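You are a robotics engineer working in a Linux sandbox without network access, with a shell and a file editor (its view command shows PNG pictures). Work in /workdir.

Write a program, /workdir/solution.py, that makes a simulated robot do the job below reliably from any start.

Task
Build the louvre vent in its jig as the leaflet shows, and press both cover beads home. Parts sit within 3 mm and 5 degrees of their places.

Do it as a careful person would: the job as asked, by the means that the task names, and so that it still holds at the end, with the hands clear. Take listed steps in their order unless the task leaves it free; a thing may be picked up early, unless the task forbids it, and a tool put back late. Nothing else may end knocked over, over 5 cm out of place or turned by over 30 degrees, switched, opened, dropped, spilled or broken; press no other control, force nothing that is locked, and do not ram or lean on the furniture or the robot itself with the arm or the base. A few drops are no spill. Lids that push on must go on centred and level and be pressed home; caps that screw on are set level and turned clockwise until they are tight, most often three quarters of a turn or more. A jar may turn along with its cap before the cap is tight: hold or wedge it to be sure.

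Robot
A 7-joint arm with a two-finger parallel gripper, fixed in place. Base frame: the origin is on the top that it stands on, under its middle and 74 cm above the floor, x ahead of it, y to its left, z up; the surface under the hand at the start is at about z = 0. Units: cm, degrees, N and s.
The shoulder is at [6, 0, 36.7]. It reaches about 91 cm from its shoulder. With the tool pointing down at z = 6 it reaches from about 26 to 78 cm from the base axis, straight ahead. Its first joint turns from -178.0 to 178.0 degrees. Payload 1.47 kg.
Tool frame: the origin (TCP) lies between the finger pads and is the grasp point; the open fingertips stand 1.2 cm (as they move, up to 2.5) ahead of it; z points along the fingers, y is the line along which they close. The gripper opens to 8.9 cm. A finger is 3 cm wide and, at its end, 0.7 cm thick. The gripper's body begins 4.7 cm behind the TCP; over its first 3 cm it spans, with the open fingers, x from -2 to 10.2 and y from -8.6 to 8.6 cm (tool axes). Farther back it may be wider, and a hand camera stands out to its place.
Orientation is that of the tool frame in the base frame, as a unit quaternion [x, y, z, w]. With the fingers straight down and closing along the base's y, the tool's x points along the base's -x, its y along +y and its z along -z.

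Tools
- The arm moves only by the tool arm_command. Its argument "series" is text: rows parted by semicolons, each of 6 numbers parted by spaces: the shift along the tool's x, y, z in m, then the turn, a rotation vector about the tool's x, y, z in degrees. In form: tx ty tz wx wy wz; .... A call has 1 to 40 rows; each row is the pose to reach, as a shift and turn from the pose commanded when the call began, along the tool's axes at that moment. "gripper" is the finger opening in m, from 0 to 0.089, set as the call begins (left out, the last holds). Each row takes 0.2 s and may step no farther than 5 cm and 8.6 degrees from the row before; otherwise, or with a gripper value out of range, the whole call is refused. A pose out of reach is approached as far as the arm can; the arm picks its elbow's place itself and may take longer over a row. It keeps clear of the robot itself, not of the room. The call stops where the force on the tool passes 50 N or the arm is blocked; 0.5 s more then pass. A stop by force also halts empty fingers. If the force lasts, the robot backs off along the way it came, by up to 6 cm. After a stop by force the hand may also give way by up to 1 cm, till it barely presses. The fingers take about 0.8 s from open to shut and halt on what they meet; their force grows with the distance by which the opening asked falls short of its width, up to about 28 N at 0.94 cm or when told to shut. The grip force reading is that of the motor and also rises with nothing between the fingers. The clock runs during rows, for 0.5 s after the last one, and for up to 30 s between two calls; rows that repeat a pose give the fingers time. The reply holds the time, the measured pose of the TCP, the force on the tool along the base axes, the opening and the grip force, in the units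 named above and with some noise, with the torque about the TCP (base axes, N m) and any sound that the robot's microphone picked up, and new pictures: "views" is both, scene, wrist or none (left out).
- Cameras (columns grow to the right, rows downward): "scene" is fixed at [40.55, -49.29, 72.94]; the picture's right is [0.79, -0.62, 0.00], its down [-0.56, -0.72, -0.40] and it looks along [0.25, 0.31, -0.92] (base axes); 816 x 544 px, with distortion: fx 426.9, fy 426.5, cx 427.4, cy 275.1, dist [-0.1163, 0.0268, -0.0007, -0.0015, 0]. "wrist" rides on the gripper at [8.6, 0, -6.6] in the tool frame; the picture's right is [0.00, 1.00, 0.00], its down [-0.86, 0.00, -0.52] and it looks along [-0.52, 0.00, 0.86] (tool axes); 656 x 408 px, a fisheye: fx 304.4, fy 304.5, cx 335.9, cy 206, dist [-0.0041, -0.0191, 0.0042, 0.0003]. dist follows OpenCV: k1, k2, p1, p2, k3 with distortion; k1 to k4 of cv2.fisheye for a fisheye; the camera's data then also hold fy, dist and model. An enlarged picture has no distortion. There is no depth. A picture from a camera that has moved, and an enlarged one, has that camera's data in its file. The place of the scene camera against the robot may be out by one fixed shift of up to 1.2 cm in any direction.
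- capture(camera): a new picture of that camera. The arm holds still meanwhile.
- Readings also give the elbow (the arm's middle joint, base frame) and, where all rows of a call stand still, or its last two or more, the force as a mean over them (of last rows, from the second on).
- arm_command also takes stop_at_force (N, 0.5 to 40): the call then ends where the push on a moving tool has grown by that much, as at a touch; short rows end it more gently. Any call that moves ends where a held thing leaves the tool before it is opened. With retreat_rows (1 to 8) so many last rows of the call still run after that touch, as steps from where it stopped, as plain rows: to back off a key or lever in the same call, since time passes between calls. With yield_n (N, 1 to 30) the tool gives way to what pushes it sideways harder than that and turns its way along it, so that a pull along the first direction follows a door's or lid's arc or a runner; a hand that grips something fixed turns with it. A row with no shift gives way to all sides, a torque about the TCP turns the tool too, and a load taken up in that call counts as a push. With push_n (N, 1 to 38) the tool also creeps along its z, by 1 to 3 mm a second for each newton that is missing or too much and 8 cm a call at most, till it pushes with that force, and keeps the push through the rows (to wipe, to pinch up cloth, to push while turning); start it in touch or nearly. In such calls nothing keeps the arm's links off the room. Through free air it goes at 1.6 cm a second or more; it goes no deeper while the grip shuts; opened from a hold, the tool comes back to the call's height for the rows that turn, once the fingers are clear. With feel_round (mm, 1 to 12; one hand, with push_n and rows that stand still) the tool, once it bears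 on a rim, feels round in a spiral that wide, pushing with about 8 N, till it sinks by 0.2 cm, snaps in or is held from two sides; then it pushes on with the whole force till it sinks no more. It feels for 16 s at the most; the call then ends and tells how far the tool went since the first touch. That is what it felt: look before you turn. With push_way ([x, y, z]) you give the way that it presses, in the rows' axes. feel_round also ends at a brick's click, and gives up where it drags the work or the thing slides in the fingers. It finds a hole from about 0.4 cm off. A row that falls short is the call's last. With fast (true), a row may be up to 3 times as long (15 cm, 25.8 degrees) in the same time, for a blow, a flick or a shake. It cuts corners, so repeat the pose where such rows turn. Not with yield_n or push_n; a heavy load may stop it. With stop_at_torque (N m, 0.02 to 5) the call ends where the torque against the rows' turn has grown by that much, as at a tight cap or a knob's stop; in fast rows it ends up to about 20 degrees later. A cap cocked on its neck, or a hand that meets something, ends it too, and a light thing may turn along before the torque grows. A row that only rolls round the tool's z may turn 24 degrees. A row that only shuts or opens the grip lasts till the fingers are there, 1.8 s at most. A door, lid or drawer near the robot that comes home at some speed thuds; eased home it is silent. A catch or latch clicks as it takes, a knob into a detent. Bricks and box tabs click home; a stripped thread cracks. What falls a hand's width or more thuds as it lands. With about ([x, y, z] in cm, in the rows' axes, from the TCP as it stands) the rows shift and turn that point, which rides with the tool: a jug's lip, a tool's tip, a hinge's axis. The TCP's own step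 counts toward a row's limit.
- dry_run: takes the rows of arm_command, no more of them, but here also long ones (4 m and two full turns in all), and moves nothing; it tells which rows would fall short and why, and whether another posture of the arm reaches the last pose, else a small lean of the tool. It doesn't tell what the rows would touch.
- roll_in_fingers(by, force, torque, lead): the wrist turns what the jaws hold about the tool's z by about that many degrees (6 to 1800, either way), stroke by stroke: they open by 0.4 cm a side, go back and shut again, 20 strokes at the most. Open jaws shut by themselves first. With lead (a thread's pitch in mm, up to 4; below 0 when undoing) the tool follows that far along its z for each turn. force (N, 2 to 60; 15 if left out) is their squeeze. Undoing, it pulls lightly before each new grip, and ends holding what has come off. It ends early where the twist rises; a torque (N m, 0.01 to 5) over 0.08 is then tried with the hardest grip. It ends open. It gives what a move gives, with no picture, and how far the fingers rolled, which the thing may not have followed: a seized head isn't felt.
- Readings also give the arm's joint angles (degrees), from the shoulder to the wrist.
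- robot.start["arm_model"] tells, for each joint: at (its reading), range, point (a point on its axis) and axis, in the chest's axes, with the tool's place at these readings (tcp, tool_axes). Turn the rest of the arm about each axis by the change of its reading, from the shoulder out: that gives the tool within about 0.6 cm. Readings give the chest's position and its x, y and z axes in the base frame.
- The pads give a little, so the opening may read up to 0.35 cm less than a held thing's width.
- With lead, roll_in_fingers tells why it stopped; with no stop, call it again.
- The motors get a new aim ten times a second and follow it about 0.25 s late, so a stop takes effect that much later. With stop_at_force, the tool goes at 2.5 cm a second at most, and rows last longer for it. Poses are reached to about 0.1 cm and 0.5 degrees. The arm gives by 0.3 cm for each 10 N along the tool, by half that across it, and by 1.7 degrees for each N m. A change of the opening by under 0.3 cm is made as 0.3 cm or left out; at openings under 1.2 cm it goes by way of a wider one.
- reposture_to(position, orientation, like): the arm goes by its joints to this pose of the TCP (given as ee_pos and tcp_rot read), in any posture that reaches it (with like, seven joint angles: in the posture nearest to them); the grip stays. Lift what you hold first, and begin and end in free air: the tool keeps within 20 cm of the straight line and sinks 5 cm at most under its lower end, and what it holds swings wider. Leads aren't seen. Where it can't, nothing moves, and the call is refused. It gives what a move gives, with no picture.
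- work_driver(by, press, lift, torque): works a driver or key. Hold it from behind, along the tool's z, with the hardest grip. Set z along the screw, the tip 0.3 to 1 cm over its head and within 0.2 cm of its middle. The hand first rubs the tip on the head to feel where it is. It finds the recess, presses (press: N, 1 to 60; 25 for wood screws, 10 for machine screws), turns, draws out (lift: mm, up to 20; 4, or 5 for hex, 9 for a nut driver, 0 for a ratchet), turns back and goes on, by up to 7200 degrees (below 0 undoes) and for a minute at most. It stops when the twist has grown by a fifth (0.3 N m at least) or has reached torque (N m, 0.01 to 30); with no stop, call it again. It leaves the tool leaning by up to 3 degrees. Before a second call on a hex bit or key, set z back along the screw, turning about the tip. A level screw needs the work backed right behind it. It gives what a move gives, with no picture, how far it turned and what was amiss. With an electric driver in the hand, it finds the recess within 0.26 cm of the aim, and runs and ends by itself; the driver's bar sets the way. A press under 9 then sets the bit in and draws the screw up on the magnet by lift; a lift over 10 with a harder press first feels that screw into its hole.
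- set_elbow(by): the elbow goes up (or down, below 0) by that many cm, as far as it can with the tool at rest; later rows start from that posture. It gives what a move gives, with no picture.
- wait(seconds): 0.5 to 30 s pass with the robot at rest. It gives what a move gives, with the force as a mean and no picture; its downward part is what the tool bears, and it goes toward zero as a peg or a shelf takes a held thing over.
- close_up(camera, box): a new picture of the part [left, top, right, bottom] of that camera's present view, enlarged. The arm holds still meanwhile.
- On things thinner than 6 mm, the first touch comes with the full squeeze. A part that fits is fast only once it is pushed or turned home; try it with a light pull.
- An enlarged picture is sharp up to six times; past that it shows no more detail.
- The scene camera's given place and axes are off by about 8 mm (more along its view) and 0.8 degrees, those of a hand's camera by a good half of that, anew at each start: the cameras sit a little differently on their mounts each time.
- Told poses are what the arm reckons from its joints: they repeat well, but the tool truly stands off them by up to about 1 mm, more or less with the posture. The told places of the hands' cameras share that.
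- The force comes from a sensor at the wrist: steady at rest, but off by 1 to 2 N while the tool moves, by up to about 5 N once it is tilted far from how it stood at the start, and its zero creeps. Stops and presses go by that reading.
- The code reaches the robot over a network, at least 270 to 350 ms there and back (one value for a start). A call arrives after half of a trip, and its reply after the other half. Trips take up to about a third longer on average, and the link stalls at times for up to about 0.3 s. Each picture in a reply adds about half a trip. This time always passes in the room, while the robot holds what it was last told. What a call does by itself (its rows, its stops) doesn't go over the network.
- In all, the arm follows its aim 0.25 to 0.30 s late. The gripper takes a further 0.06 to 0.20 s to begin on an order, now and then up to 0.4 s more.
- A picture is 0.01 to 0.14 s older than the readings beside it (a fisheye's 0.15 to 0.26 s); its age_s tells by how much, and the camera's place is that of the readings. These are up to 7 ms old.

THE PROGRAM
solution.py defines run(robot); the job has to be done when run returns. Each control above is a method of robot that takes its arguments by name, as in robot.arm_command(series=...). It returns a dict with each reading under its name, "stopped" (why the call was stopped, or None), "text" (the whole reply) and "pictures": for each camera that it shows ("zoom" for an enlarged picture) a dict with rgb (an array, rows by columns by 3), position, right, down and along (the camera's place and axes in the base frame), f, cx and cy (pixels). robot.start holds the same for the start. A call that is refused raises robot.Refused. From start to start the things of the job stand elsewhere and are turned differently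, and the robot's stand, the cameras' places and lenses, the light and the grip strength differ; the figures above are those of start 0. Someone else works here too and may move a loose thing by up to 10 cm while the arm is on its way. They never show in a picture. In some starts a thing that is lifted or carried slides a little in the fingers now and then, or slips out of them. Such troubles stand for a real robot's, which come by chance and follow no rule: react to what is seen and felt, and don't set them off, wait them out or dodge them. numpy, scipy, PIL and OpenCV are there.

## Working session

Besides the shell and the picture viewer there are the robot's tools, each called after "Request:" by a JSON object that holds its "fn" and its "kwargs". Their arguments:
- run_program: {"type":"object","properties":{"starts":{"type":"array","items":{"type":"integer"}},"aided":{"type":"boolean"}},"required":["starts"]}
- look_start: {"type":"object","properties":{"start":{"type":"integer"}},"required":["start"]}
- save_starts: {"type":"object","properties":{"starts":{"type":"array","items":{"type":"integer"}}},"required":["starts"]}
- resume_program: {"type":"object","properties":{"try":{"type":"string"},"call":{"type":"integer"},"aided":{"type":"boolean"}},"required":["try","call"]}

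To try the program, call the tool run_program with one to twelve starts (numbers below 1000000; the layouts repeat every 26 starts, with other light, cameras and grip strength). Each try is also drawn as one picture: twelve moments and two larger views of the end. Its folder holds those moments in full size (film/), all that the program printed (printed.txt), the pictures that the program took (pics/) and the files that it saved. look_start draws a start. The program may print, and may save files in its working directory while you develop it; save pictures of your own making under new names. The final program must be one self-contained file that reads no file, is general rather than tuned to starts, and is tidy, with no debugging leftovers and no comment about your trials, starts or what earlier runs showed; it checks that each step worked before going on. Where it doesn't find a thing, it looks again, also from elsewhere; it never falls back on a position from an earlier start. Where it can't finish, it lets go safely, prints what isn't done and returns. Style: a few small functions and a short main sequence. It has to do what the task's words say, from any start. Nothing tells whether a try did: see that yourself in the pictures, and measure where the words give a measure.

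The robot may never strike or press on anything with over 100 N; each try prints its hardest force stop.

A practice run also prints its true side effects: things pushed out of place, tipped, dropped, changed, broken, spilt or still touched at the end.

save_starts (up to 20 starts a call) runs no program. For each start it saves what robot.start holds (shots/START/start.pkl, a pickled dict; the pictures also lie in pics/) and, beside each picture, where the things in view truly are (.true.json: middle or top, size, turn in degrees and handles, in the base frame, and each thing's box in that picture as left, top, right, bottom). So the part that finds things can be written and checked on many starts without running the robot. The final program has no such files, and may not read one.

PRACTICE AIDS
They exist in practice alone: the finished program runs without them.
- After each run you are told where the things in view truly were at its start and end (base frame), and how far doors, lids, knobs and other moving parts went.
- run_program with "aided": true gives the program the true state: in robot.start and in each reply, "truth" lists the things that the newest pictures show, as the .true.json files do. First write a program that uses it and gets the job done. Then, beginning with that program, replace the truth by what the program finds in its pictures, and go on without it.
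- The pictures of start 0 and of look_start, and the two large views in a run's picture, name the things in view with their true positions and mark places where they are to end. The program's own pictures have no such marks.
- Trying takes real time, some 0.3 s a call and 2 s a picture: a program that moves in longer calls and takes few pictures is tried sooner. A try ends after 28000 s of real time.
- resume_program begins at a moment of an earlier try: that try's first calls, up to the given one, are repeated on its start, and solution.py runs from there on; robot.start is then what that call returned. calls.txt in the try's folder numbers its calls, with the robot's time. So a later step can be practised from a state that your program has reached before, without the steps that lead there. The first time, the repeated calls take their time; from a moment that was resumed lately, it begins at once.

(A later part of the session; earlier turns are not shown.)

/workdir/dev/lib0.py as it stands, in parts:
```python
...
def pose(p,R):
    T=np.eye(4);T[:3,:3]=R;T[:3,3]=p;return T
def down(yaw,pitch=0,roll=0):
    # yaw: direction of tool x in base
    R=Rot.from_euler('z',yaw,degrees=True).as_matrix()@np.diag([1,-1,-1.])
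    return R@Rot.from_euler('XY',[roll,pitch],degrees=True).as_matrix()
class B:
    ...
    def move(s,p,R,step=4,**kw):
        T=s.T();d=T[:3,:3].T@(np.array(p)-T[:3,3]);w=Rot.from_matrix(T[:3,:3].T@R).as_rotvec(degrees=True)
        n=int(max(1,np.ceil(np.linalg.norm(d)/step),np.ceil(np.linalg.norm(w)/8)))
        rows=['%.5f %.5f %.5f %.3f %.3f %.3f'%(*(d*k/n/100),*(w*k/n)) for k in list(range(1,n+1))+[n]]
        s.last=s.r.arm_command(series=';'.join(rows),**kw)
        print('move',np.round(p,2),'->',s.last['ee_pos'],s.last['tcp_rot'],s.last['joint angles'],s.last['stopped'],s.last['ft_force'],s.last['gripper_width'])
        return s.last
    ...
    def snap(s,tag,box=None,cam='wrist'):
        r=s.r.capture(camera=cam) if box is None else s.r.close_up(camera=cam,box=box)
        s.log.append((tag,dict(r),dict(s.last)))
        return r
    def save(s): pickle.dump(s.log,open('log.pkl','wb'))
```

Request:
{"fn": "run_program", "kwargs": {"starts": [1]}}

```text
start 1: the program ran to its end; ended at 77 s after 60 calls; force stops 0; side effects: none; picture: runs/004_start1/film.png
truly, at the start (base frame, cm): louvre slat middle [35.0, -19.3, 2.5], turned -90.0 degrees; louvre slat middle [35.0, -22.8, 2.5], turned -90.0 degrees; louvre slat middle [35.0, -26.3, 2.5], turned -90.0 degrees; louvre slat middle [35.0, -29.8, 2.5], turned -90.0 degrees; louvre slat middle [35.0, -33.3, 2.5], turned -90.0 degrees; louvre slat middle [35.0, -36.8, 2.5], turned -90.0 degrees; louvre side middle [25.5, 23.1, 2.0], turned 1.0 degrees; louvre end middle [23.6, -31.8, 2.0], turned -179.0 degrees; louvre side middle [29.4, 29.7, 2.0], turned 6.0 degrees; louvre end middle [10.9, -20.5, 2.0], turned 145.0 degrees; cover bead middle [35.0, 36.3, 1.2],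 turned 0.0 degrees; cover bead middle [32.9, 49.1, 1.0], turned 39.0 degrees; leaflet middle [53.7, 5.5, 13.3], turned -90.0 degrees
truly, at the end (base frame, cm): louvre slat middle [35.0, -19.3, 2.5], turned -90.0 degrees; louvre slat middle [35.0, -22.8, 2.5], turned -90.0 degrees; louvre slat middle [35.0, -26.3, 2.5], turned -90.0 degrees; louvre slat middle [35.0, -29.8, 2.5], turned -90.0 degrees; louvre slat middle [35.0, -33.3, 2.5], turned -90.0 degrees; louvre slat middle [35.0, -36.8, 2.5], turned -90.0 degrees; louvre side middle [25.5, 23.1, 2.0], turned 1.0 degrees; louvre end middle [23.6, -31.8, 2.0], turned -179.0 degrees; louvre side middle [29.4, 29.7, 2.0], turned 6.0 degrees; louvre end middle [10.9, -20.5, 2.0], turned 145.0 degrees; cover bead middle [35.0, 36.3, 1.2], turned 0.0 degrees; cover bead middle [32.9, 49.1, 1.0], turned 39.0 degrees; leaflet middle [53.7, 5.5, 13.3], turned -90.0 degrees
 4.95, 18.09] [1.0, 0.001, 0.001, 0.001] [-8.0, -33.2, 24.9, 171.6, 20.5, 40.9, -2.6] None [-0.1, 0.5, -0.3] 8.88
1.14 times; it has an f, cx and cy of its own ['stopped', 'text', '1.14 times; it has an f, cx and cy of its own', 'pictures'] {'position': array([38.8 ,  5.09, 24.78]), 'right': array([ 1.e-04, -1.e+00, -2.e-04]), 'down': array([-8.568e-01, -3.000e-04,  5.157e-01]), 'along': array([-5.157e-01,  1.000e-04, -8.568e-01]), 'f': 347.7, 'cx': 347.5, 'cy': 391.1, 'age_s': 0.244}
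move [33 20 25] -> [32.99, 20.07, 24.98] [1.0, -0.001, -0.001, -0.001] [-4.6, -25.8, 40.5, 149.7, 21.2, 52.5, 19.7] None [0.1, 0.5, 0.0] 8.88
move [27 26 16] -> [27.04, 25.94, 16.02] [1.0, -0.001, -0.001, -0.002] [-4.4, -11.6, 58.3, 155.8, 19.3, 31.7, 36.9] None [0.3, 0.4, -0.3] 8.88
move [33 26 12] -> [33.02, 26.02, 11.95] [1.0, 0.0, 0.0, 0.001] [-9.7, 13.1, 50.1, 147.9, -23.9, 25.7, 61.4] None [-0.1, 0.3, 0.0] 8.88
move [30 29 14] -> [30.0, 28.99, 14.08] [0.866, -0.499, 0.002, 0.001] [3.1, 6.1, 46.1, 148.2, -9.7, 27.9, 117.6] None [0.3, 0.3, -0.3] 8.88
move [30 40 14] -> [29.93, 40.02, 13.9] [-0.707, 0.708, -0.002, 0.002] [22.2, 22.0, 36.6, 128.6, -23.1, 35.5, 166.0] None [0.1, 0.5, 0.1] 8.88
move [36 40 12] -> [35.98, 40.05, 12.02] [1.0, 0.003, -0.003, -0.001] [6.6, 36.7, 48.1, 119.1, -40.7, 42.4, 80.6] None [0.1, 0.6, 0.3] 8.88
move [30 42 12] -> [30.04, 41.93, 12.02] [1.0, -0.002, 0.001, 0.001] [12.2, 33.9, 48.5, 123.2, -40.5, 40.3, 88.7] None [0.2, 0.6, 0.2] 8.88
move [33 20 28] -> [33.02, 20.03, 27.93] [1.0, -0.001, -0.001, -0.002] [-83.6, 40.2, 125.7, 145.4, -35.0, 65.3, 65.9] None [0.3, 0.5, -0.2] 8.88
move [ 33 -25  28] -> [33.13, -25.07, 28.06] [1.0, 0.0, 0.001, 0.001] [-131.8, 74.9, 113.4, 135.4, -62.9, 94.7, 7.9] None [0.7, 0.8, 0.0] 8.88
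move [ 35 -28  14] -> [35.03, -27.88, 13.99] [1.0, 0.001, -0.001, -0.001] [-127.3, 80.6, 90.6, 135.8, -82.9, 83.8, 8.0] None [0.3, 0.5, -0.1] 8.88
move [ 35 -28  14] -> [35.0, -28.01, 14.01] [-0.707, 0.707, 0.001, 0.001] [-127.5, 76.1, 89.3, 135.8, -80.7, 79.6, 97.3] None [-0.1, 0.3, -0.3] 8.88
move [ 24 -33  12] -> [23.97, -33.03, 12.07] [0.708, -0.706, 0.003, 0.003] [-148.8, 77.1, 87.2, 141.5, -84.6, 78.2, 81.8] None [0.2, 0.6, 0.2] 8.88
move [ 24 -38  10] -> [23.99, -38.01, 9.96] [-0.707, 0.707, 0.001, 0.002] [-144.0, 79.0, 82.8, 131.9, -86.3, 77.3, 76.8] None [0.1, 0.6, 0.1] 8.88
move [ 28 -15  22] -> [28.05, -15.0, 21.95] [1.0, -0.001, 0.001, 0.001] [-142.8, 81.5, 113.8, 158.9, -64.9, 90.3, 18.1] None [-0.2, 0.6, 0.1] 8.88
```

```bash
cd /workdir; cat > dev/mt.py <<'E'
import cv2,numpy as np,sys
def mont(ims,out,n=2,scale=1):
    ims=[cv2.imread(x) if isinstance(x,str) else x for x in ims]
    if scale!=1: ims=[cv2.resize(i,None,fx=scale,fy=scale,interpolation=cv2.INTER_AREA if scale<1 else cv2.INTER_CUBIC) for i in ims]
    h=max(i.shape[0] for i in ims);w=max(i.shape[1] for i in ims)
    ims=[cv2.copyMakeBorder(i,0,h-i.shape[0],0,w-i.shape[1],0) for i in ims]
    while len(ims)%n: ims.append(ims[0]*0)
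    cv2.imwrite(out,np.vstack([np.hstack(ims[k:k+n]) for k in range(0,len(ims),n)]))
if __name__=='__main__':
    mont(sys.argv[4:],sys.argv[1],int(sys.argv[2]),float(sys.argv[3]))
E
cd runs/004_start1; ls . pics | tr '\n' ' '; head -3 printed.txt | cut -c1-900; cd pics; python3 /workdir/dev/mt.py /workdir/dev/a.png 2 1 $(ls *.png | sed -n '3,6p;11,12p')
```

```text
.: calls.txt film film.png log.pkl pics printed.txt solution.py  pics: 000_scene.json 000_scene.png 000_wrist.json 000_wrist.png 003_wrist.json 003_wrist.png 004_zoom.json 004_zoom.png 007_wrist.json 007_wrist.png 008_zoom.json 008_zoom.png 011_wrist.json 011_wrist.png 012_zoom.json 012_zoom.png 019_wrist.json 019_wrist.png 020_zoom.json 020_zoom.png 022_wrist.json 022_wrist.png 023_zoom.json 023_zoom.png 026_wrist.json 026_wrist.png 027_zoom.json 027_zoom.png 029_wrist.json 029_wrist.png 030_zoom.json 030_zoom.png 034_wrist.json 034_wrist.png 035_zoom.json 035_zoom.png 038_wrist.json 038_wrist.png 039_zoom.json 039_zoom.png 041_wrist.json 041_wrist.png 042_zoom.json 042_zoom.png 045_wrist.json 045_wrist.png 046_zoom.json 046_zoom.png 048_wrist.json 048_wrist.png 049_zoom.json 049_zoom.png 052_wrist.json 052_wrist.png 053_zoom.json 053_zoom.png 059_wrist.json 059_wrist.png 060_zoom.json 060_zoom.png 062_wrist.json 062_wrist.png 063_zoom.json 063_zoom.png 066_wrist.json 066_wrist.png 067_zoom.json 067_zoom.png 069_wrist.json 069_wrist.png 070_zoom.json 070_zoom.png 073_zoom.json 073_zoom.png rep time_s: 2.5 | ee_pos: [38.02, 4.99, 29.98] | tcp_rot: [0.708, 0.706, 0.001, 0.001] | ft_force: [0.0, 0.2, -0.2] | wrist_torque: [-0.02, 0.01, 0.01] | gripper_width: 8.88 | gripper_force: 0.1 | joint angles: [11.1, -27.2, -2.0, 147.4, -1.1, 59.8, -80.0] | elbow: [-2.49, -1.92, 65.19] | chest position: [-0.01, 0.01, 36.7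] | chest axes: [[1.0, 0.0, 0.0], [0.0, 1.0, 0.0], [0.0, 0.0, 1.0]]
move [35  5 16] -> [34.9, 4.99, 15.95] [0.708, 0.707, 0.001, 0.001] [11.9, -14.4, -2.3, 164.2, -1.2, 30.1, -79.2] None [0.0, 0.1, 0.0] 8.88
move [35 -5 10] -> [35.07, -5.01, 10.07] [0.706, 0.708, -0.002, -0.003] [4.4, 1.0, -14.0, 164.1, 0.5, 15.3, -100.2] None [0.3, 0.6, 0.0] 8.88
```

View /workdir/dev/a.png

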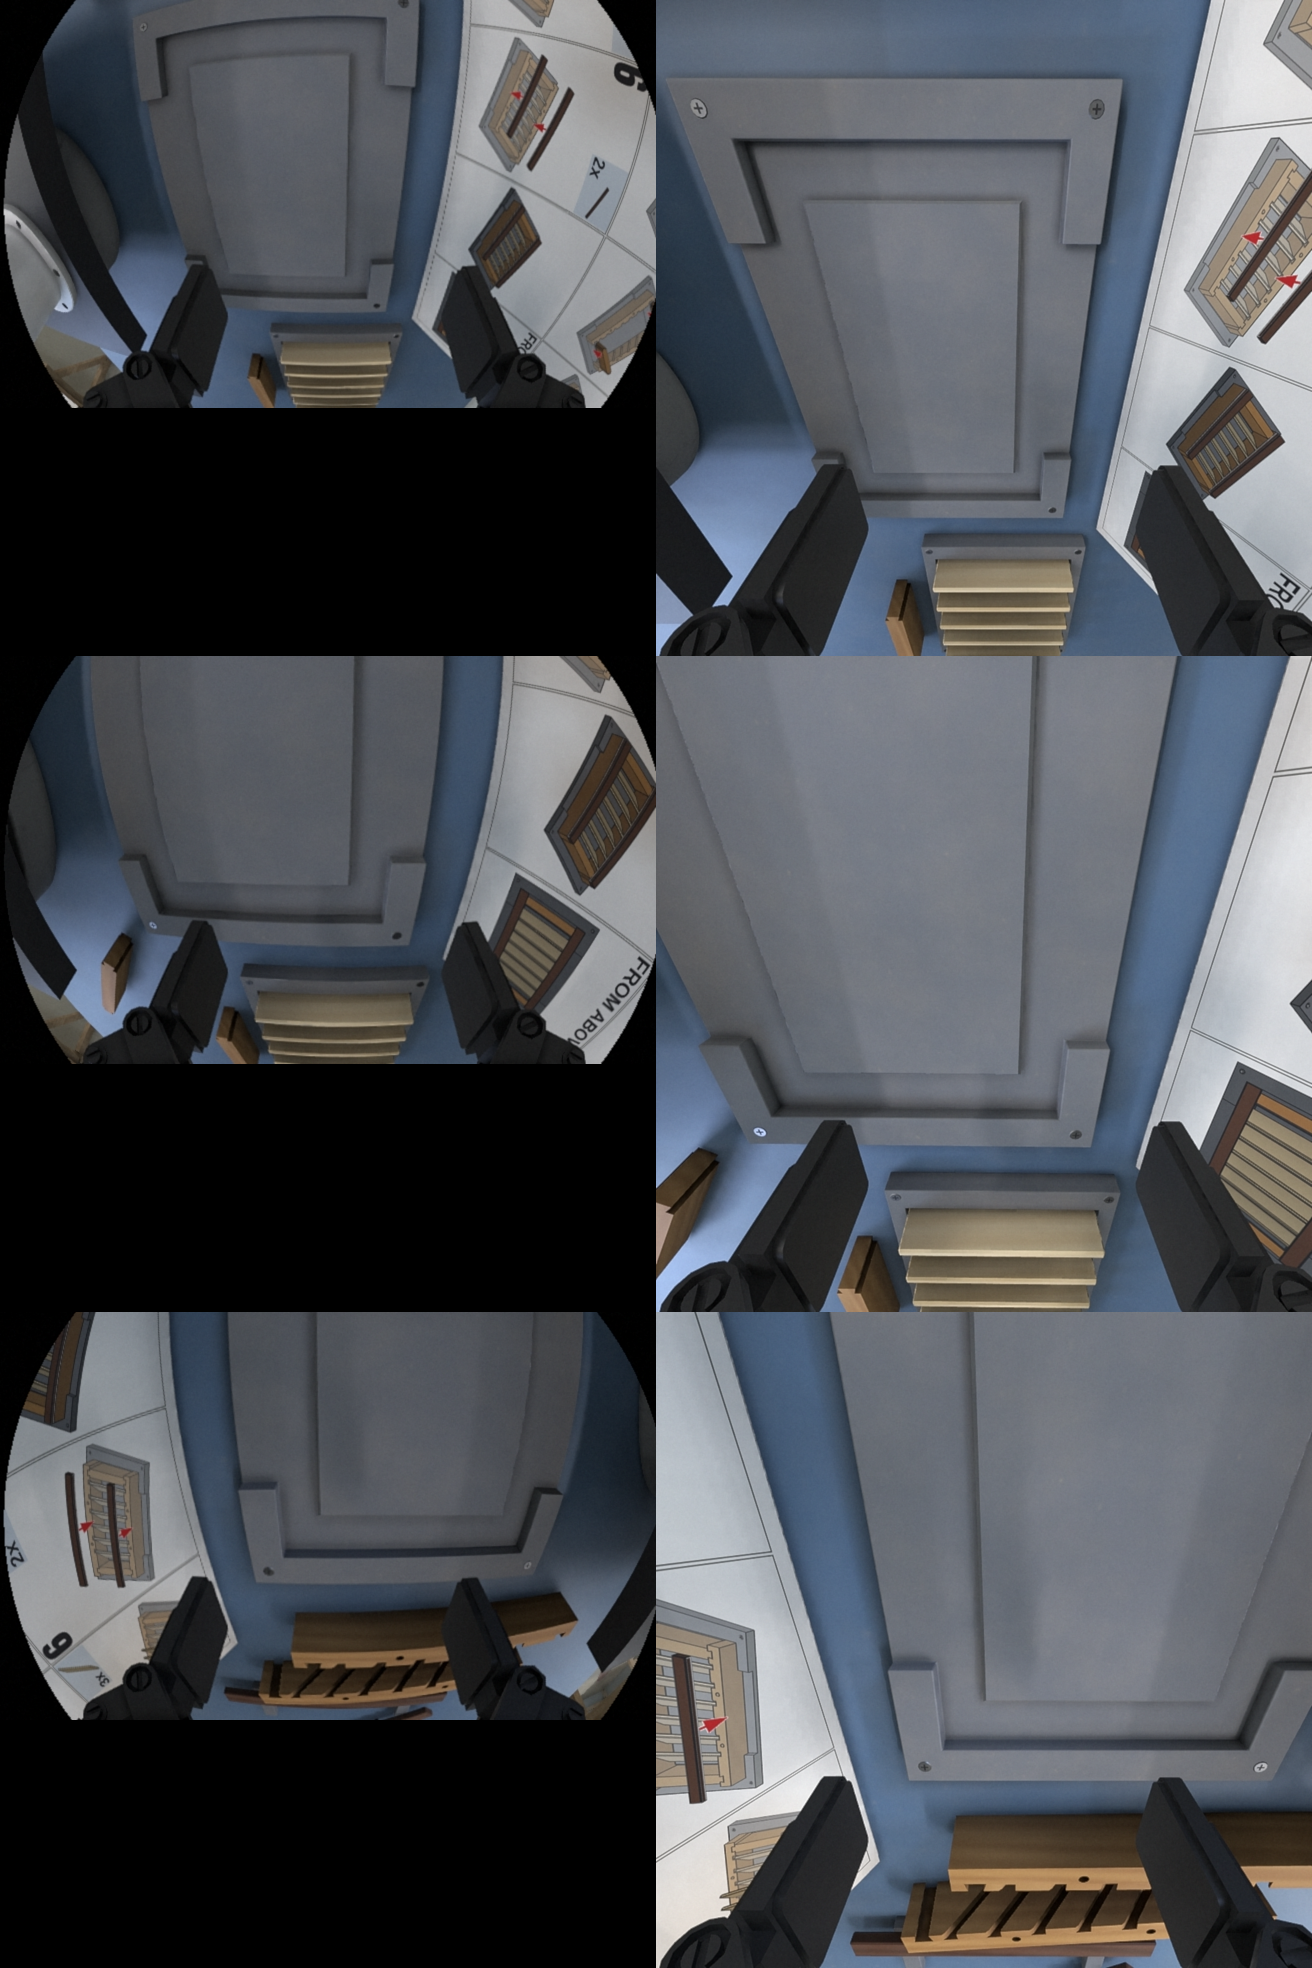

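```bash
cd /workdir/runs/004_start1/pics; python3 /workdir/dev/mt.py /workdir/dev/a.png 3 1 035_zoom.png 039_zoom.png 046_zoom.png 049_zoom.png 063_zoom.png 070_zoom.png
```

```text
(no output)
```

View /workdir/dev/a.png

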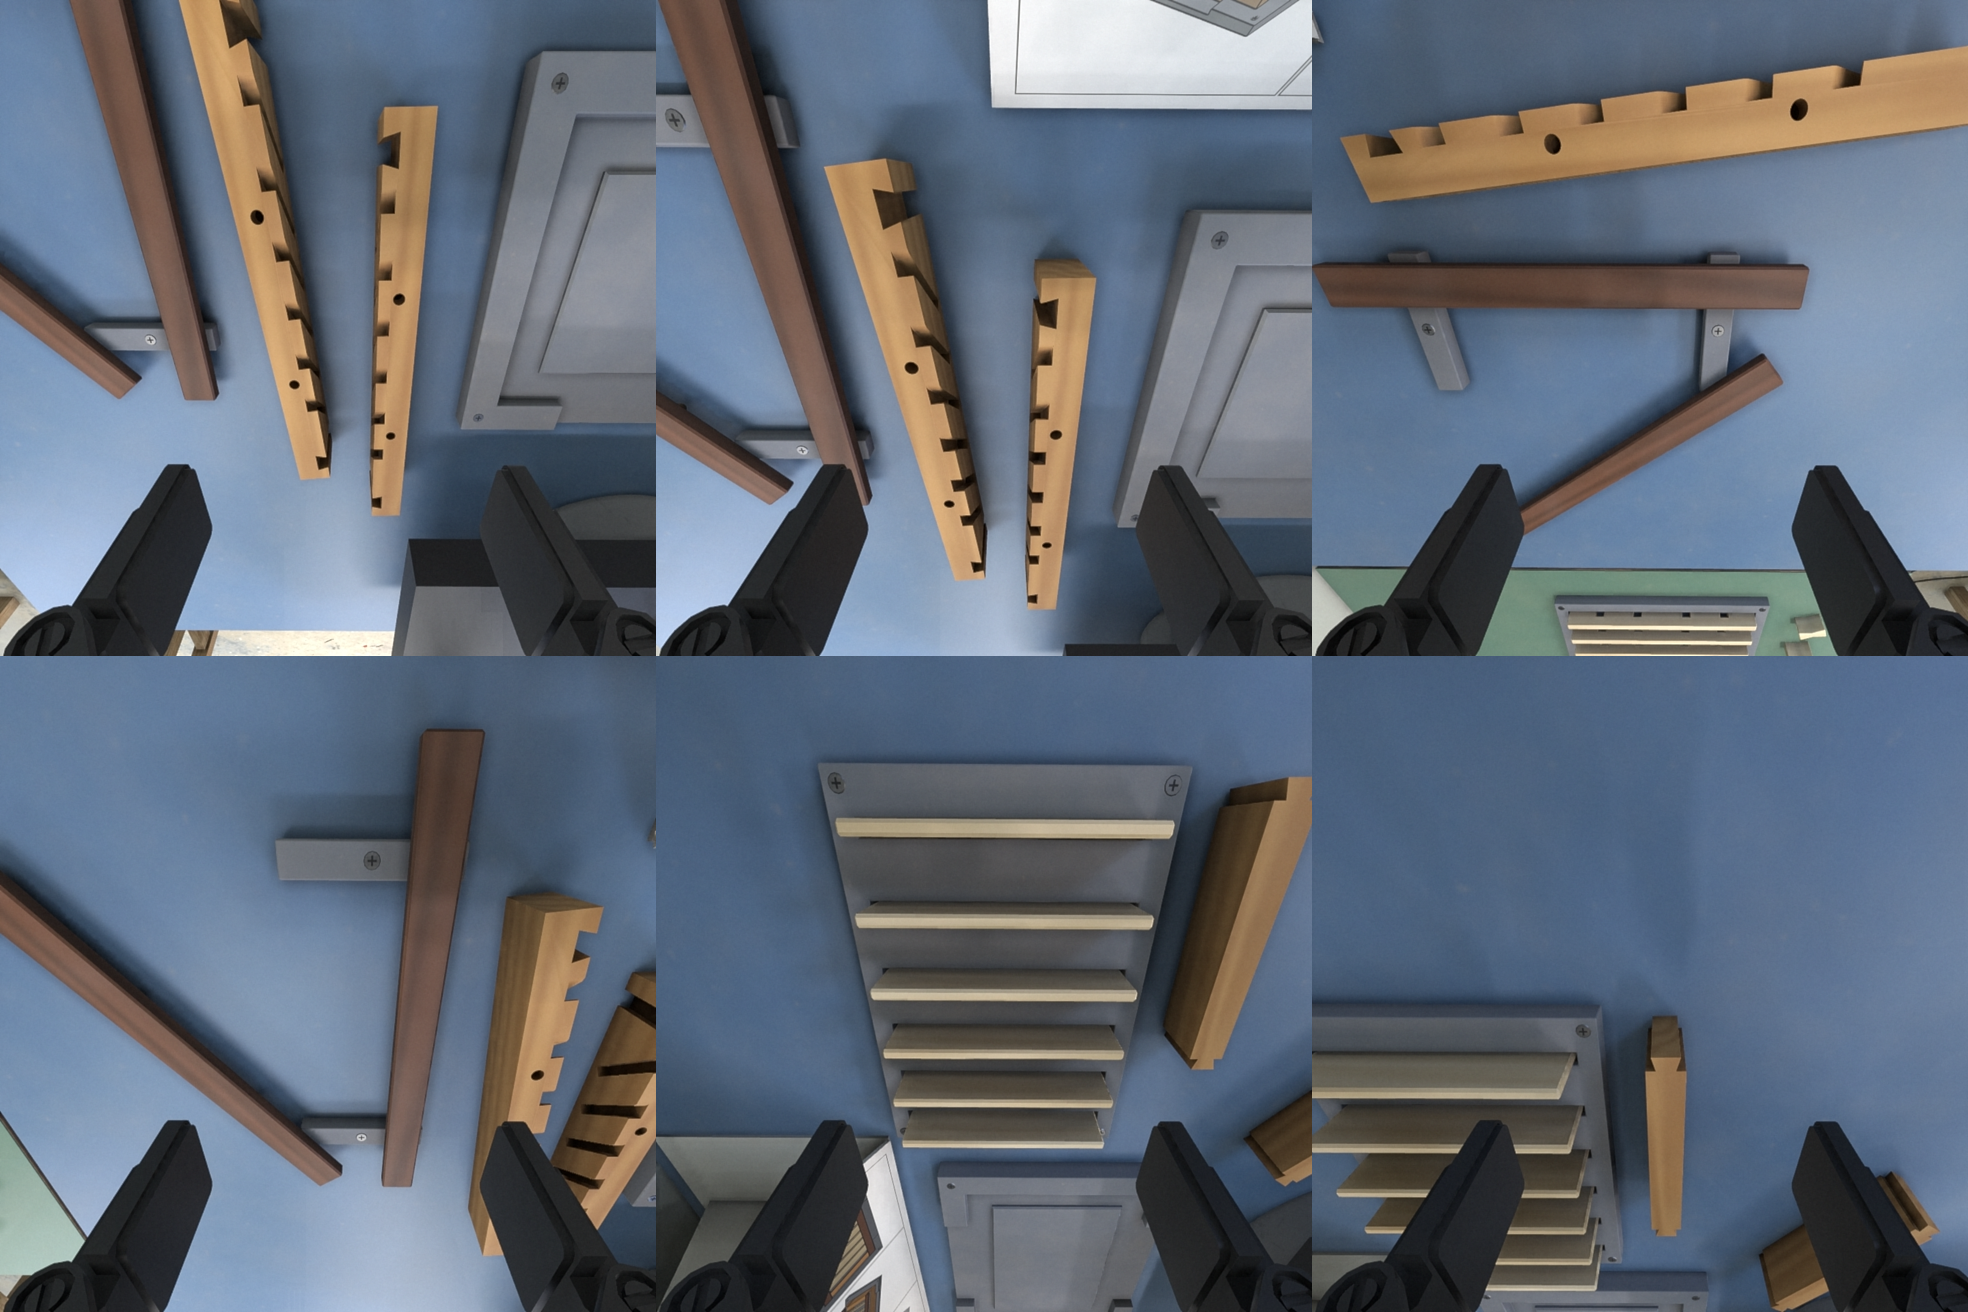

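```bash
cd /workdir; cat > dev/geo.py <<'E'
import numpy as np,cv2,pickle,sys
from scipy.spatial.transform import Rotation as Rot
sys.path.insert(0,'/workdir/dev')
from mt import mont
np.set_printoptions(precision=3,suppress=True,linewidth=160)
def campose(p,off=np.zeros(6)):
    R=np.array([p['right'],p['down'],p['along']]).T
    u,_,vt=np.linalg.svd(R);R=u@vt
    return np.array(p['position'])+R@off[:3],R@Rot.from_rotvec(off[3:],degrees=True).as_matrix()
def proj(p,X,off=np.zeros(6)):
    c,R=campose(p,off);Y=(np.asarray(X,float)-c)@R
    if p.get('model')=='fisheye':
        r=np.hypot(Y[...,0],Y[...,1])+1e-12;th=np.arctan2(r,Y[...,2]);k=p['dist']
        s=th*(1+k[0]*th**2+k[1]*th**4+k[2]*th**6+k[3]*th**8)/r
        return np.stack([p['f']*Y[...,0]*s+p['cx'],p['fy']*Y[...,1]*s+p['cy']],-1)
    z=np.where(Y[...,2]>1e-3,Y[...,2],1e-3)
    return np.stack([p['f']*Y[...,0]/z+p['cx'],p['f']*Y[...,1]/z+p['cy']],-1)
def plane(p,o,a,b,ra,rb,res,off=np.zeros(6)):
    A,Bv=np.meshgrid(np.arange(ra[0],ra[1],res),np.arange(rb[1],rb[0],-res))
    X=np.array(o)+A[...,None]*np.array(a)+Bv[...,None]*np.array(b)
    uv=proj(p,X,off).astype(np.float32)
    return cv2.remap(np.ascontiguousarray(p['rgb'][:,:,::-1]),uv[...,0],uv[...,1],cv2.INTER_CUBIC)
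def grid(im,ra,rb,res,step=1,lab=1):
    im=im.copy();ov=im.copy()
    for k in np.arange(np.ceil(ra[0]/step)*step,ra[1],step):
        x=int(round((k-ra[0])/res));cv2.line(ov,(x,0),(x,im.shape[0]),(0,255,0),1)
        if abs(k/lab-round(k/lab))<1e-6: cv2.putText(im,'%g'%round(k,2),(x+2,12),0,.4,(0,255,255),1);cv2.putText(ov,'%g'%round(k,2),(x+2,12),0,.4,(0,255,255),1)
    for k in np.arange(np.ceil(rb[0]/step)*step,rb[1],step):
        y=int(round((rb[1]-k)/res));cv2.line(ov,(0,y),(im.shape[1],y),(0,255,0),1)
        if abs(k/lab-round(k/lab))<1e-6: cv2.putText(im,'%g'%round(k,2),(2,y-2),0,.4,(0,255,255),1);cv2.putText(ov,'%g'%round(k,2),(2,y-2),0,.4,(0,255,255),1)
    return cv2.addWeighted(im,.75,ov,.25,0)
def load(run):
    L=pickle.load(open(f'/workdir/runs/{run}/log.pkl','rb'))
    return [(t,list(r['pictures'].values())[0],l) for t,r,l in L]
E
cat > dev/c1.py <<'E'
from geo import *
L=load('004_start1')
Z=[p for t,p,l in L if 'model' not in p and t!='grip']
def backproj(p,uv,z):
    c,R=campose(p);d=R@np.array([(uv[0]-p['cx'])/p['f'],(uv[1]-p['cy'])/p['f'],1]);return c+d*(z-c[2])/d[2]
S=[backproj(Z[0],uv,1.8) for uv in [(698-656,108),(1096-656,108),(1052-656,510)]]
S.append(S[0]+S[2]-S[1])
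S+=[backproj(Z[10],uv,1.) for uv in [(1428-1312,329),(1717-1312,331)]] if 0 else [backproj(Z[10],uv,1.) for uv in [(1428-1312,329),(1717-1312,331)]]
S+=[backproj(Z[14],uv,1.5) for uv in [(836-656,782-656),(1173-656,785-656)]]
print(np.array(S))
S+=[S[6]+[0,21.1,0],S[7]+[0,21.1,0]]
rows=[]
for s in S:
    rows.append(np.hstack([plane(p,s,[1,0,0],[0,1,0],(-1.6,1.6),(-1.6,1.6),.04) for p in Z]))
cv2.imwrite('a.png',np.vstack(rows))
np.save('S.npy',np.array(S))
E
cd dev; python3 c1.py
```

```text
[[ 20.714  16.728   1.8  ]
 [ 39.476  16.711   1.8  ]
 [ 39.377 -11.212   1.8  ]
 [ 20.615 -11.196   1.8  ]
 [ 43.921  39.055   1.   ]
 [ 26.656  39.157   1.   ]
 [ 42.549 -38.565   1.5  ]
 [ 27.633 -38.478   1.5  ]]
```

View /workdir/dev/a.png

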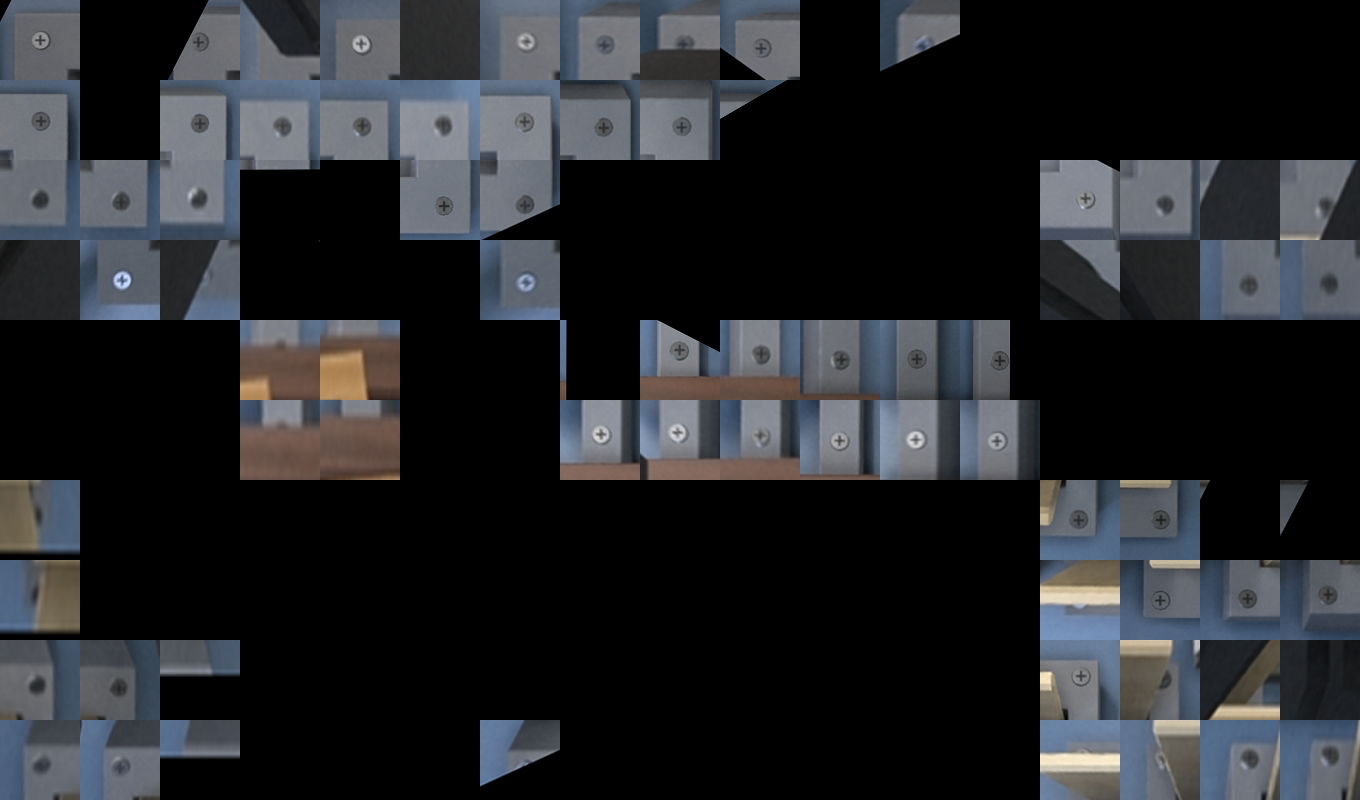

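```bash
cd /workdir/dev; cat > c2.py <<'E'
from geo import *
from scipy.optimize import least_squares
L=load('004_start1')
Z=[p for t,p,l in L if 'model' not in p and t!='grip']
S=np.load('S.npy')
use={0:[0,2,4,6,7,9],1:[0,2,3,4,5,6,7,8],2:[0,1,2,5,6,13,14],3:[1,6,15,16],4:[7+1,9,10,11,12],5:[7,8,9,10,11,12],6:[13,14],7:[14,15,16],8:[0,1,13],9:[0,1,15,16]}
def find(p,s,off,res=.02,r=.35):
    im=plane(p,s,[1,0,0],[0,1,0],(-1.2,1.2),(-1.2,1.2),res,off).astype(np.float32).mean(2)
    im=cv2.GaussianBlur(im,(0,0),1.)
    gx,gy=cv2.Sobel(im,-1,1,0),cv2.Sobel(im,-1,0,1)
    n=int(.5/res);y,x=np.mgrid[-n:n+1,-n:n+1]*res;rr=np.hypot(x,y)+1e-9
    ring=np.exp(-((rr-r)/.025)**2)
    m=np.hypot(gx,gy)+1e-6; m=m**1.3
    c2,s2=(gx*gx-gy*gy)/m,2*gx*gy/m
    sc=cv2.filter2D(c2,-1,(ring*(x*x-y*y)/rr**2).astype(np.float32))+cv2.filter2D(s2,-1,(ring*2*x*y/rr**2).astype(np.float32))
    sc[:25]=0;sc[-25:]=0;sc[:,:25]=0;sc[:,-25:]=0
    j,i=np.unravel_index(sc.argmax(),sc.shape)
    return s+[-1.2+i*res,1.2-j*res,0]
off=np.zeros(6)
for it in range(3):
    obs=[(k,v,proj(Z[v],find(Z[v],S[k],off),off)) for k in use for v in use[k]]
    def f(x): return np.concatenate([(proj(Z[v],x[6:].reshape(-1,3)[k],x[:6])-uv) for k,v,uv in obs])
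    r=least_squares(f,np.r_[off,S.ravel()],loss='soft_l1',f_scale=.5)
    off=r.x[:6];S=r.x[6:].reshape(-1,3);print(off,np.median(abs(r.fun)),r.fun.std())
print(S);print(np.round(r.fun.reshape(-1,2).T,1))
np.save('off1.npy',off)
E
python3 c2.py
```

```text
[ 0.057  0.215 -0.259 -0.238  0.009 -0.174] 0.15655416605076766 0.329290420544913
[ 0.057  0.482 -0.67  -0.231  0.005 -0.176] 0.17141148007802087 0.31026026209141666
[ 0.061  0.583 -0.794 -0.18   0.009 -0.18 ] 0.12924030265787678 0.3190016528078469
[[ 20.835  16.53    2.977]
 [ 39.462  16.526   2.969]
 [ 39.463 -11.304   2.891]
 [ 20.831 -11.296   2.907]
 [ 43.676  39.119   2.378]
 [ 26.641  39.131   2.386]
 [ 42.414 -38.351   2.86 ]
 [ 27.81  -38.33    2.894]
 [ 42.449 -17.478   2.823]
 [ 27.898 -17.465   2.807]]
[[-0.3  1.3 -0.1  0.3  0.2 -0.1 -0.2  0.3  0.2 -0.1  0.2  0.2 -0.3  0.1 -0.1 -0.5 -0.1  0.1  0.1 -0.5  0.1 -0.   0.1  0.2 -0.   0.  -0.4  0.1  0.3 -0.2 -0.1
   0.2 -0.3  0.5 -0.1 -0.   0.1  0.1  0.   0.  -0.  -0.1 -0.1 -0.   0.1 -0.4 -0.1 -0.1]
 [-0.3  0.6  0.  -0.   0.8  0.7  0.2 -0.  -0.2  0.1  0.3  0.5 -0.5 -0.1  0.  -0.2  0.1 -0.1 -0.4 -0.1 -0.7 -0.  -0.2  0.3 -0.2 -0.  -0.2  0.2  0.   0.1 -0.2
  -0.2  1.4 -0.5  0.5 -0.5 -0.1  0.   0.  -0.1  0.   0.1 -0.  -0.1  0.1 -0.1  0.1 -0.2]]
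```

```bash
cd /workdir; cat >> dev/lib0.py <<'E'
class Kin:
    def __init__(s,m):
        s.at=np.radians(m['at']);s.P=np.array(m['point'])+[0,0,36.7];s.A=np.array(m['axis']);s.A/=np.linalg.norm(s.A,axis=1)[:,None]
        s.E=pose(np.array(m['tcp'])+[0,0,36.7],Rot.from_matrix(np.array(m['tool_axes']).T).as_matrix());s.lim=np.radians(m['range'])
    def fk(s,q):
        Rs=Rot.from_rotvec(s.A*(q-s.at)[:,None]).as_matrix();R=np.eye(3);t=np.zeros(3);p=[];a=[]
        for i in range(7):
            p.append(R@s.P[i]+t);a.append(R@s.A[i]);t=t+R@(s.P[i]-Rs[i]@s.P[i]);R=R@Rs[i]
        return pose(t,R)@s.E,np.array(p),np.array(a)
    def ik(s,p,R):
        az=np.arctan2(p[1],p[0]-6);yaw=np.arctan2(R[1,0],R[0,0])
        q=np.array([az,0,0,2.3,0,.8,(az-yaw+np.pi)%(2*np.pi)-np.pi])
        for it in range(80):
            T,P,A=s.fk(q);e=np.r_[p-T[:3,3],20*Rot.from_matrix(R@T[:3,:3].T).as_rotvec()]
            if abs(e).max()<.01:break
            J=np.r_[np.cross(A,T[:3,3]-P).T,20*A.T];J[:,2]=0
            d=np.linalg.solve(J.T@J+1*np.eye(7),J.T@e);q=np.clip(q+d*min(1,.3/abs(d).max()),*s.lim.T)
        return np.degrees(q),abs(e).max()
def goto(b,p,R):
    q,e=Kin(b.r.start['arm_model']).ik(np.array(p,float),R)
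    try: b.last=b.r.reposture_to(position=list(map(float,p)),orientation=list(map(float,Rot.from_matrix(R).as_quat())),like=list(map(float,q)))
    except b.r.Refused as ex: print('REFUSED',ex)
    print('goto',np.round(p,1),q.round(),round(e,2),'->',b.last['ee_pos'],b.last['joint angles'],b.last['stopped'],b.last['ft_force'])
def box(u,v,h): return [u-h,v-h,u+h,v+h]
E
cat dev/lib0.py > solution.py; cat >> solution.py <<'E'
def view(b,tag,target,yaw,pitch,dist,h=150,roll=0):
    R=down(yaw,pitch,roll);al=R@np.array([-.516,0,.857]);c=np.array(target)-al*dist
    p=c-R@np.array([8.6,0,-6.6])
    goto(b,p,R);b.snap(tag,box(336,206-0,h))
def run(robot):
    b=B(robot)
    goto(b,[38,5,30],down(90))
    view(b,'jig',[30,2.6,1],90,31,28,190)
    view(b,'jig',[30,2.6,1],-90,31,28,190)
    view(b,'jig',[30,2.6,1],-90,-15,28,190)
    view(b,'jig',[30,2.6,1],90,-15,28,190)
    view(b,'jig',[30,2.6,1],90,15,28,190,roll=20)
    view(b,'jigc',[37,13,1],90,31,18,80)
    view(b,'jigc',[37,13,1],-90,-5,20,80)
    view(b,'jigc',[33,12,1],0,-5,22,100)
    for x in (22,30,38): view(b,'side',[x,28,4],-60,31,17,100)
    for x in (22,30,38): view(b,'sideface',[x,29,3],-60,-5,19,100)
    for x in (22,32): view(b,'sideface',[x,24,3],120,0,19,100)
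    view(b,'bead',[44,37,2],30,31,18,80)
    view(b,'bead',[45,37,2],0,-10,22,70)
    view(b,'bead',[26,39,2],120,-10,22,70)
    goto(b,[33,20,30],down(0))
    goto(b,[33,-20,30],down(0))
    view(b,'end',[23.6,-37,4],-90,31,17,60)
    view(b,'end',[23.6,-26,4],-90,31,17,60)
    view(b,'end',[23.6,-37,2],-90,-15,21,70)
    view(b,'slat',[41,-35,3],-90,-15,22,70)
    view(b,'slat',[41,-35,3],0,-15,22,70)
    view(b,'rack',[35,-28,2],0,31,22,190)
    goto(b,[40,-28,20],down(0));goto(b,[46,-28,7],down(-30))
    for w in (.089,.03,0.):
        b.move([46,-28,7],down(-30),gripper=w);b.r.wait(seconds=1)
        r=b.snap('grip',[400,180,816,544],'scene');b.snap('gw',[136,8,536,408])
    goto(b,[46,-28,12],down(60))
    b.snap('grip',[400,180,816,544],'scene')
    b.save()
E
```

```text
(no output)
```

Request:
{"fn": "run_program", "kwargs": {"starts": [1]}}

```text
start 1: the program ran to its end; ended at 114 s after 69 calls; force stops 0; side effects: none; picture: runs/005_start1/film.png
truly, at the start (base frame, cm): louvre slat middle [35.0, -19.3, 2.5], turned -90.0 degrees; louvre slat middle [35.0, -22.8, 2.5], turned -90.0 degrees; louvre slat middle [35.0, -26.3, 2.5], turned -90.0 degrees; louvre slat middle [35.0, -29.8, 2.5], turned -90.0 degrees; louvre slat middle [35.0, -33.3, 2.5], turned -90.0 degrees; louvre slat middle [35.0, -36.8, 2.5], turned -90.0 degrees; louvre side middle [25.5, 23.1, 2.0], turned 1.0 degrees; louvre end middle [23.6, -31.8, 2.0], turned -179.0 degrees; louvre side middle [29.4, 29.7, 2.0], turned 6.0 degrees; louvre end middle [10.9, -20.5, 2.0], turned 145.0 degrees; cover bead middle [35.0, 36.3, 1.2], turned 0.0 degrees; cover bead middle [32.9, 49.1, 1.0], turned 39.0 degrees; leaflet middle [53.7, 5.5, 13.3],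 turned -90.0 degrees
truly, at the end (base frame, cm): louvre slat middle [35.0, -19.3, 2.5], turned -90.0 degrees; louvre slat middle [35.0, -22.8, 2.5], turned -90.0 degrees; louvre slat middle [35.0, -26.3, 2.5], turned -90.0 degrees; louvre slat middle [35.0, -29.8, 2.5], turned -90.0 degrees; louvre slat middle [35.0, -33.3, 2.5], turned -90.0 degrees; louvre slat middle [35.0, -36.8, 2.5], turned -90.0 degrees; louvre side middle [25.5, 23.1, 2.0], turned 1.0 degrees; louvre end middle [23.6, -31.8, 2.0], turned -179.0 degrees; louvre side middle [29.4, 29.7, 2.0], turned 6.0 degrees; louvre end middle [10.9, -20.5, 2.0], turned 145.0 degrees; cover bead middle [35.0, 36.3, 1.2], turned 0.0 degrees; cover bead middle [32.9, 49.1, 1.0], turned 39.0 degrees; leaflet middle [53.7, 5.5, 13.3], turned -90.0 degrees
122.0, 8.1, 130.0] None [0.1, 0.4, -1.3]
goto [49.8 37.  13.6] [38. 39.  0. 93.  7. 56. 34.] 0.0 -> [49.82, 36.97, 13.58] [37.8, 39.1, 0.3, 92.9, 7.2, 56.2, 33.8] None [0.6, 0.6, 0.0]
goto [23.6 43.2 13.6] [ 71.  21.   0. 123. -11.  43. -41.] 0.0 -> [23.58, 43.21, 13.66] [68.4, 21.4, 2.2, 122.5, -12.5, 43.5, -39.9] None [0.0, 0.9, -0.2]
goto [33 20 30] [ 37. -25.   0. 145.   0.  59.  37.] 0.0 -> [33.0, 19.95, 29.98] [36.4, -24.4, 0.2, 145.2, -0.1, 59.4, 36.8] None [0.1, 0.7, 0.0]
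goto [ 33 -20  30] [-37. -25.   0. 145.   0.  59. -37.] 0.0 -> [32.95, -20.04, 29.98] [-37.4, -24.7, 0.8, 145.5, 0.3, 59.1, -36.9] None [0.1, 0.5, 0.0]
goto [ 23.6 -33.   10.9] [ -63.    9.    0.  151. -120.   16.  145.] 0.0 -> [23.63, -33.01, 10.9] [-60.8, 9.2, -1.7, 150.8, -120.0, 15.8, 144.8] None [0.8, 1.5, 0.1]
goto [ 23.6 -22.   10.9] [ -47.   -3.    0.  167. -110.   22.  150.] 0.0 -> [23.54, -22.15, 10.96] [-52.5, -3.5, 4.6, 167.4, -111.1, 21.1, 150.3] None [0.5, 1.8, 0.4]
goto [ 23.6 -42.1  12.4] [-69.  26.   0. 117.   7.  51.  16.] 0.0 -> [23.64, -42.08, 12.44] [-68.0, 25.7, -1.4, 117.3, 7.2, 51.3, 15.6] None [0.3, 0.5, 0.1]
goto [ 41.  -40.8  14.1] [-53.  35.   0.  98.  11.  59.  31.] 0.0 -> [41.04, -40.76, 14.11] [-51.4, 35.4, -1.5, 98.0, 11.3, 59.3, 30.5] None [0.2, 0.5, -0.2]
goto [ 46.8 -35.   14.1] [-37.  35.   0.  98. -11.  59. -31.] 0.0 -> [46.79, -35.02, 14.1] [-37.4, 35.2, 0.1, 98.3, -10.6, 59.0, -30.9] None [0.4, 0.6, 0.7]
goto [ 31.  -28.   13.9] [ -53.    3.    0.  153.   81.   25. -129.] 0.0 -> [30.97, -28.01, 13.91] [-51.9, 2.6, -1.5, 153.5, 80.7, 24.8, -129.0] None [-0.5, 1.0, -1.5]
goto [ 40 -28  20] [-39.   6.   0. 133.   0.  41. -39.] 0.0 -> [40.03, -28.02, 19.97] [-38.0, 5.7, -1.5, 133.1, 0.2, 41.4, -39.5] None [0.2, 0.8, -0.3]
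goto [ 46 -28   7] [-35.  31.   0. 124.   0.  26.  -5.] 0.01 -> [46.03, -28.0, 6.99] [-34.5, 30.7, -0.5, 123.7, 0.9, 25.7, -5.8] None [0.3, 0.9, 0.2]
move [ 46 -28   7] -> [45.93, -28.0, 6.98] [0.966, -0.258, 0.001, -0.002] [-34.6, 30.6, -0.5, 123.9, 0.9, 25.5, -5.9] None [0.2, 0.7, 0.5] 8.88
move [ 46 -28   7] -> [46.01, -28.03, 7.08] [0.966, -0.258, -0.001, 0.006] [-33.5, 30.5, -1.3, 123.9, 0.1, 25.4, -4.8] None [-0.1, 0.7, -0.1] 3.0
move [ 46 -28   7] -> [46.03, -27.97, 6.92] [0.966, -0.258, -0.001, -0.001] [-34.3, 30.8, -0.6, 123.6, 0.8, 25.7, -5.7] None [0.2, 0.4, -0.1] 0.0
goto [ 46 -28  12] [-35.  23.   0. 124.   0.  32. -95.] 0.0 -> [45.98, -27.97, 11.99] [-35.7, 23.2, 0.7, 124.7, -0.2, 31.8, -95.0] None [0.1, 0.6, 0.0]
```

```bash
cd /workdir/dev; cat > c3.py <<'E'
exec(open('c2.py').read().split("off=np.zeros(6)\nfor")[0])
L2=load('005_start1')
Z+=[p for t,p,l in L2 if t=='jig']
for k in range(4): use[k]+=list(range(17,22))
S=np.array([[20.835,16.53,2.2],[39.46,16.53,2.2],[39.46,-11.3,2.2],[20.83,-11.3,2.2],[43.68,39.12,1.6],[26.64,39.13,1.6],[42.41,-38.35,2.1],[27.81,-38.33,2.1],[42.45,-17.48,2.1],[27.9,-17.47,2.1]])
off=np.array([0.06,.2,-.2,-.2,0,-.18])
for it in range(4):
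    obs=[(k,v,proj(Z[v],find(Z[v],S[k],off),off)) for k in use for v in use[k]]
    obs=[o for o in obs if (o[2]>8).all() and (o[2]<648).all()]
    def f(x): return np.concatenate([(proj(Z[v],x[6:].reshape(-1,3)[k],x[:6])-uv) for k,v,uv in obs])
    r=least_squares(f,np.r_[off,S.ravel()],loss='cauchy',f_scale=.5)
    off=r.x[:6];S=r.x[6:].reshape(-1,3);print(off,np.median(abs(r.fun)),r.fun.std())
print(S);print([(k,v,*np.round(e,1).tolist()) for (k,v,_),e in zip(obs,r.fun.reshape(-1,2)) if v>16])
np.save('off1.npy',off)
mont([p['rgb'][:,:,::-1] for t,p,l in L2 if t in('jigc','sideface','bead')][:1]+[L2[i][1]['rgb'][:,:,::-1] for i in (7,9,11,12,13,17,18,19,21,22,23)],'a.png',4,.75)
E
python3 c3.py
```

```text
[ 0.033  0.004  0.12  -0.193  0.067 -0.164] 0.14762287811467445 0.4150894925117323
[ 0.045  0.007  0.141 -0.184  0.04  -0.172] 0.16594506291191635 0.4214790504553332
[ 0.044 -0.003  0.154 -0.189  0.042 -0.166] 0.1693106573744103 0.4015965265725542
[ 0.052 -0.008  0.156 -0.194  0.027 -0.175] 0.1835035492119914 0.4042135232763895
[[ 20.85   16.523   1.861]
 [ 39.468  16.528   1.842]
 [ 39.462 -11.3     1.784]
 [ 20.827 -11.273   1.798]
 [ 43.686  39.12    1.251]
 [ 26.656  39.122   1.285]
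 [ 42.414 -38.362   1.73 ]
 [ 27.814 -38.337   1.764]
 [ 42.46  -17.488   1.696]
 [ 27.893 -17.463   1.687]]
[(0, 17, 0.3, -0.2), (0, 18, 0.0, -0.5), (0, 19, 0.1, 0.3), (0, 20, -1.4, -0.1), (0, 21, 0.5, -0.0), (1, 17, 0.0, -0.2), (1, 18, 0.0, -0.3), (1, 19, -0.3, 0.1), (1, 20, -0.6, -1.0), (1, 21, 0.6, -1.2), (2, 17, -0.3, -0.2), (2, 18, 0.1, -0.5), (2, 19, -0.5, -1.4), (2, 20, 0.5, -0.4), (2, 21, 0.8, 0.2), (3, 17, -0.2, 0.6), (3, 18, 0.8, -0.1), (3, 19, -0.1, -0.1), (3, 20, 0.1, 0.1), (3, 21, 0.4, -0.0)]
```

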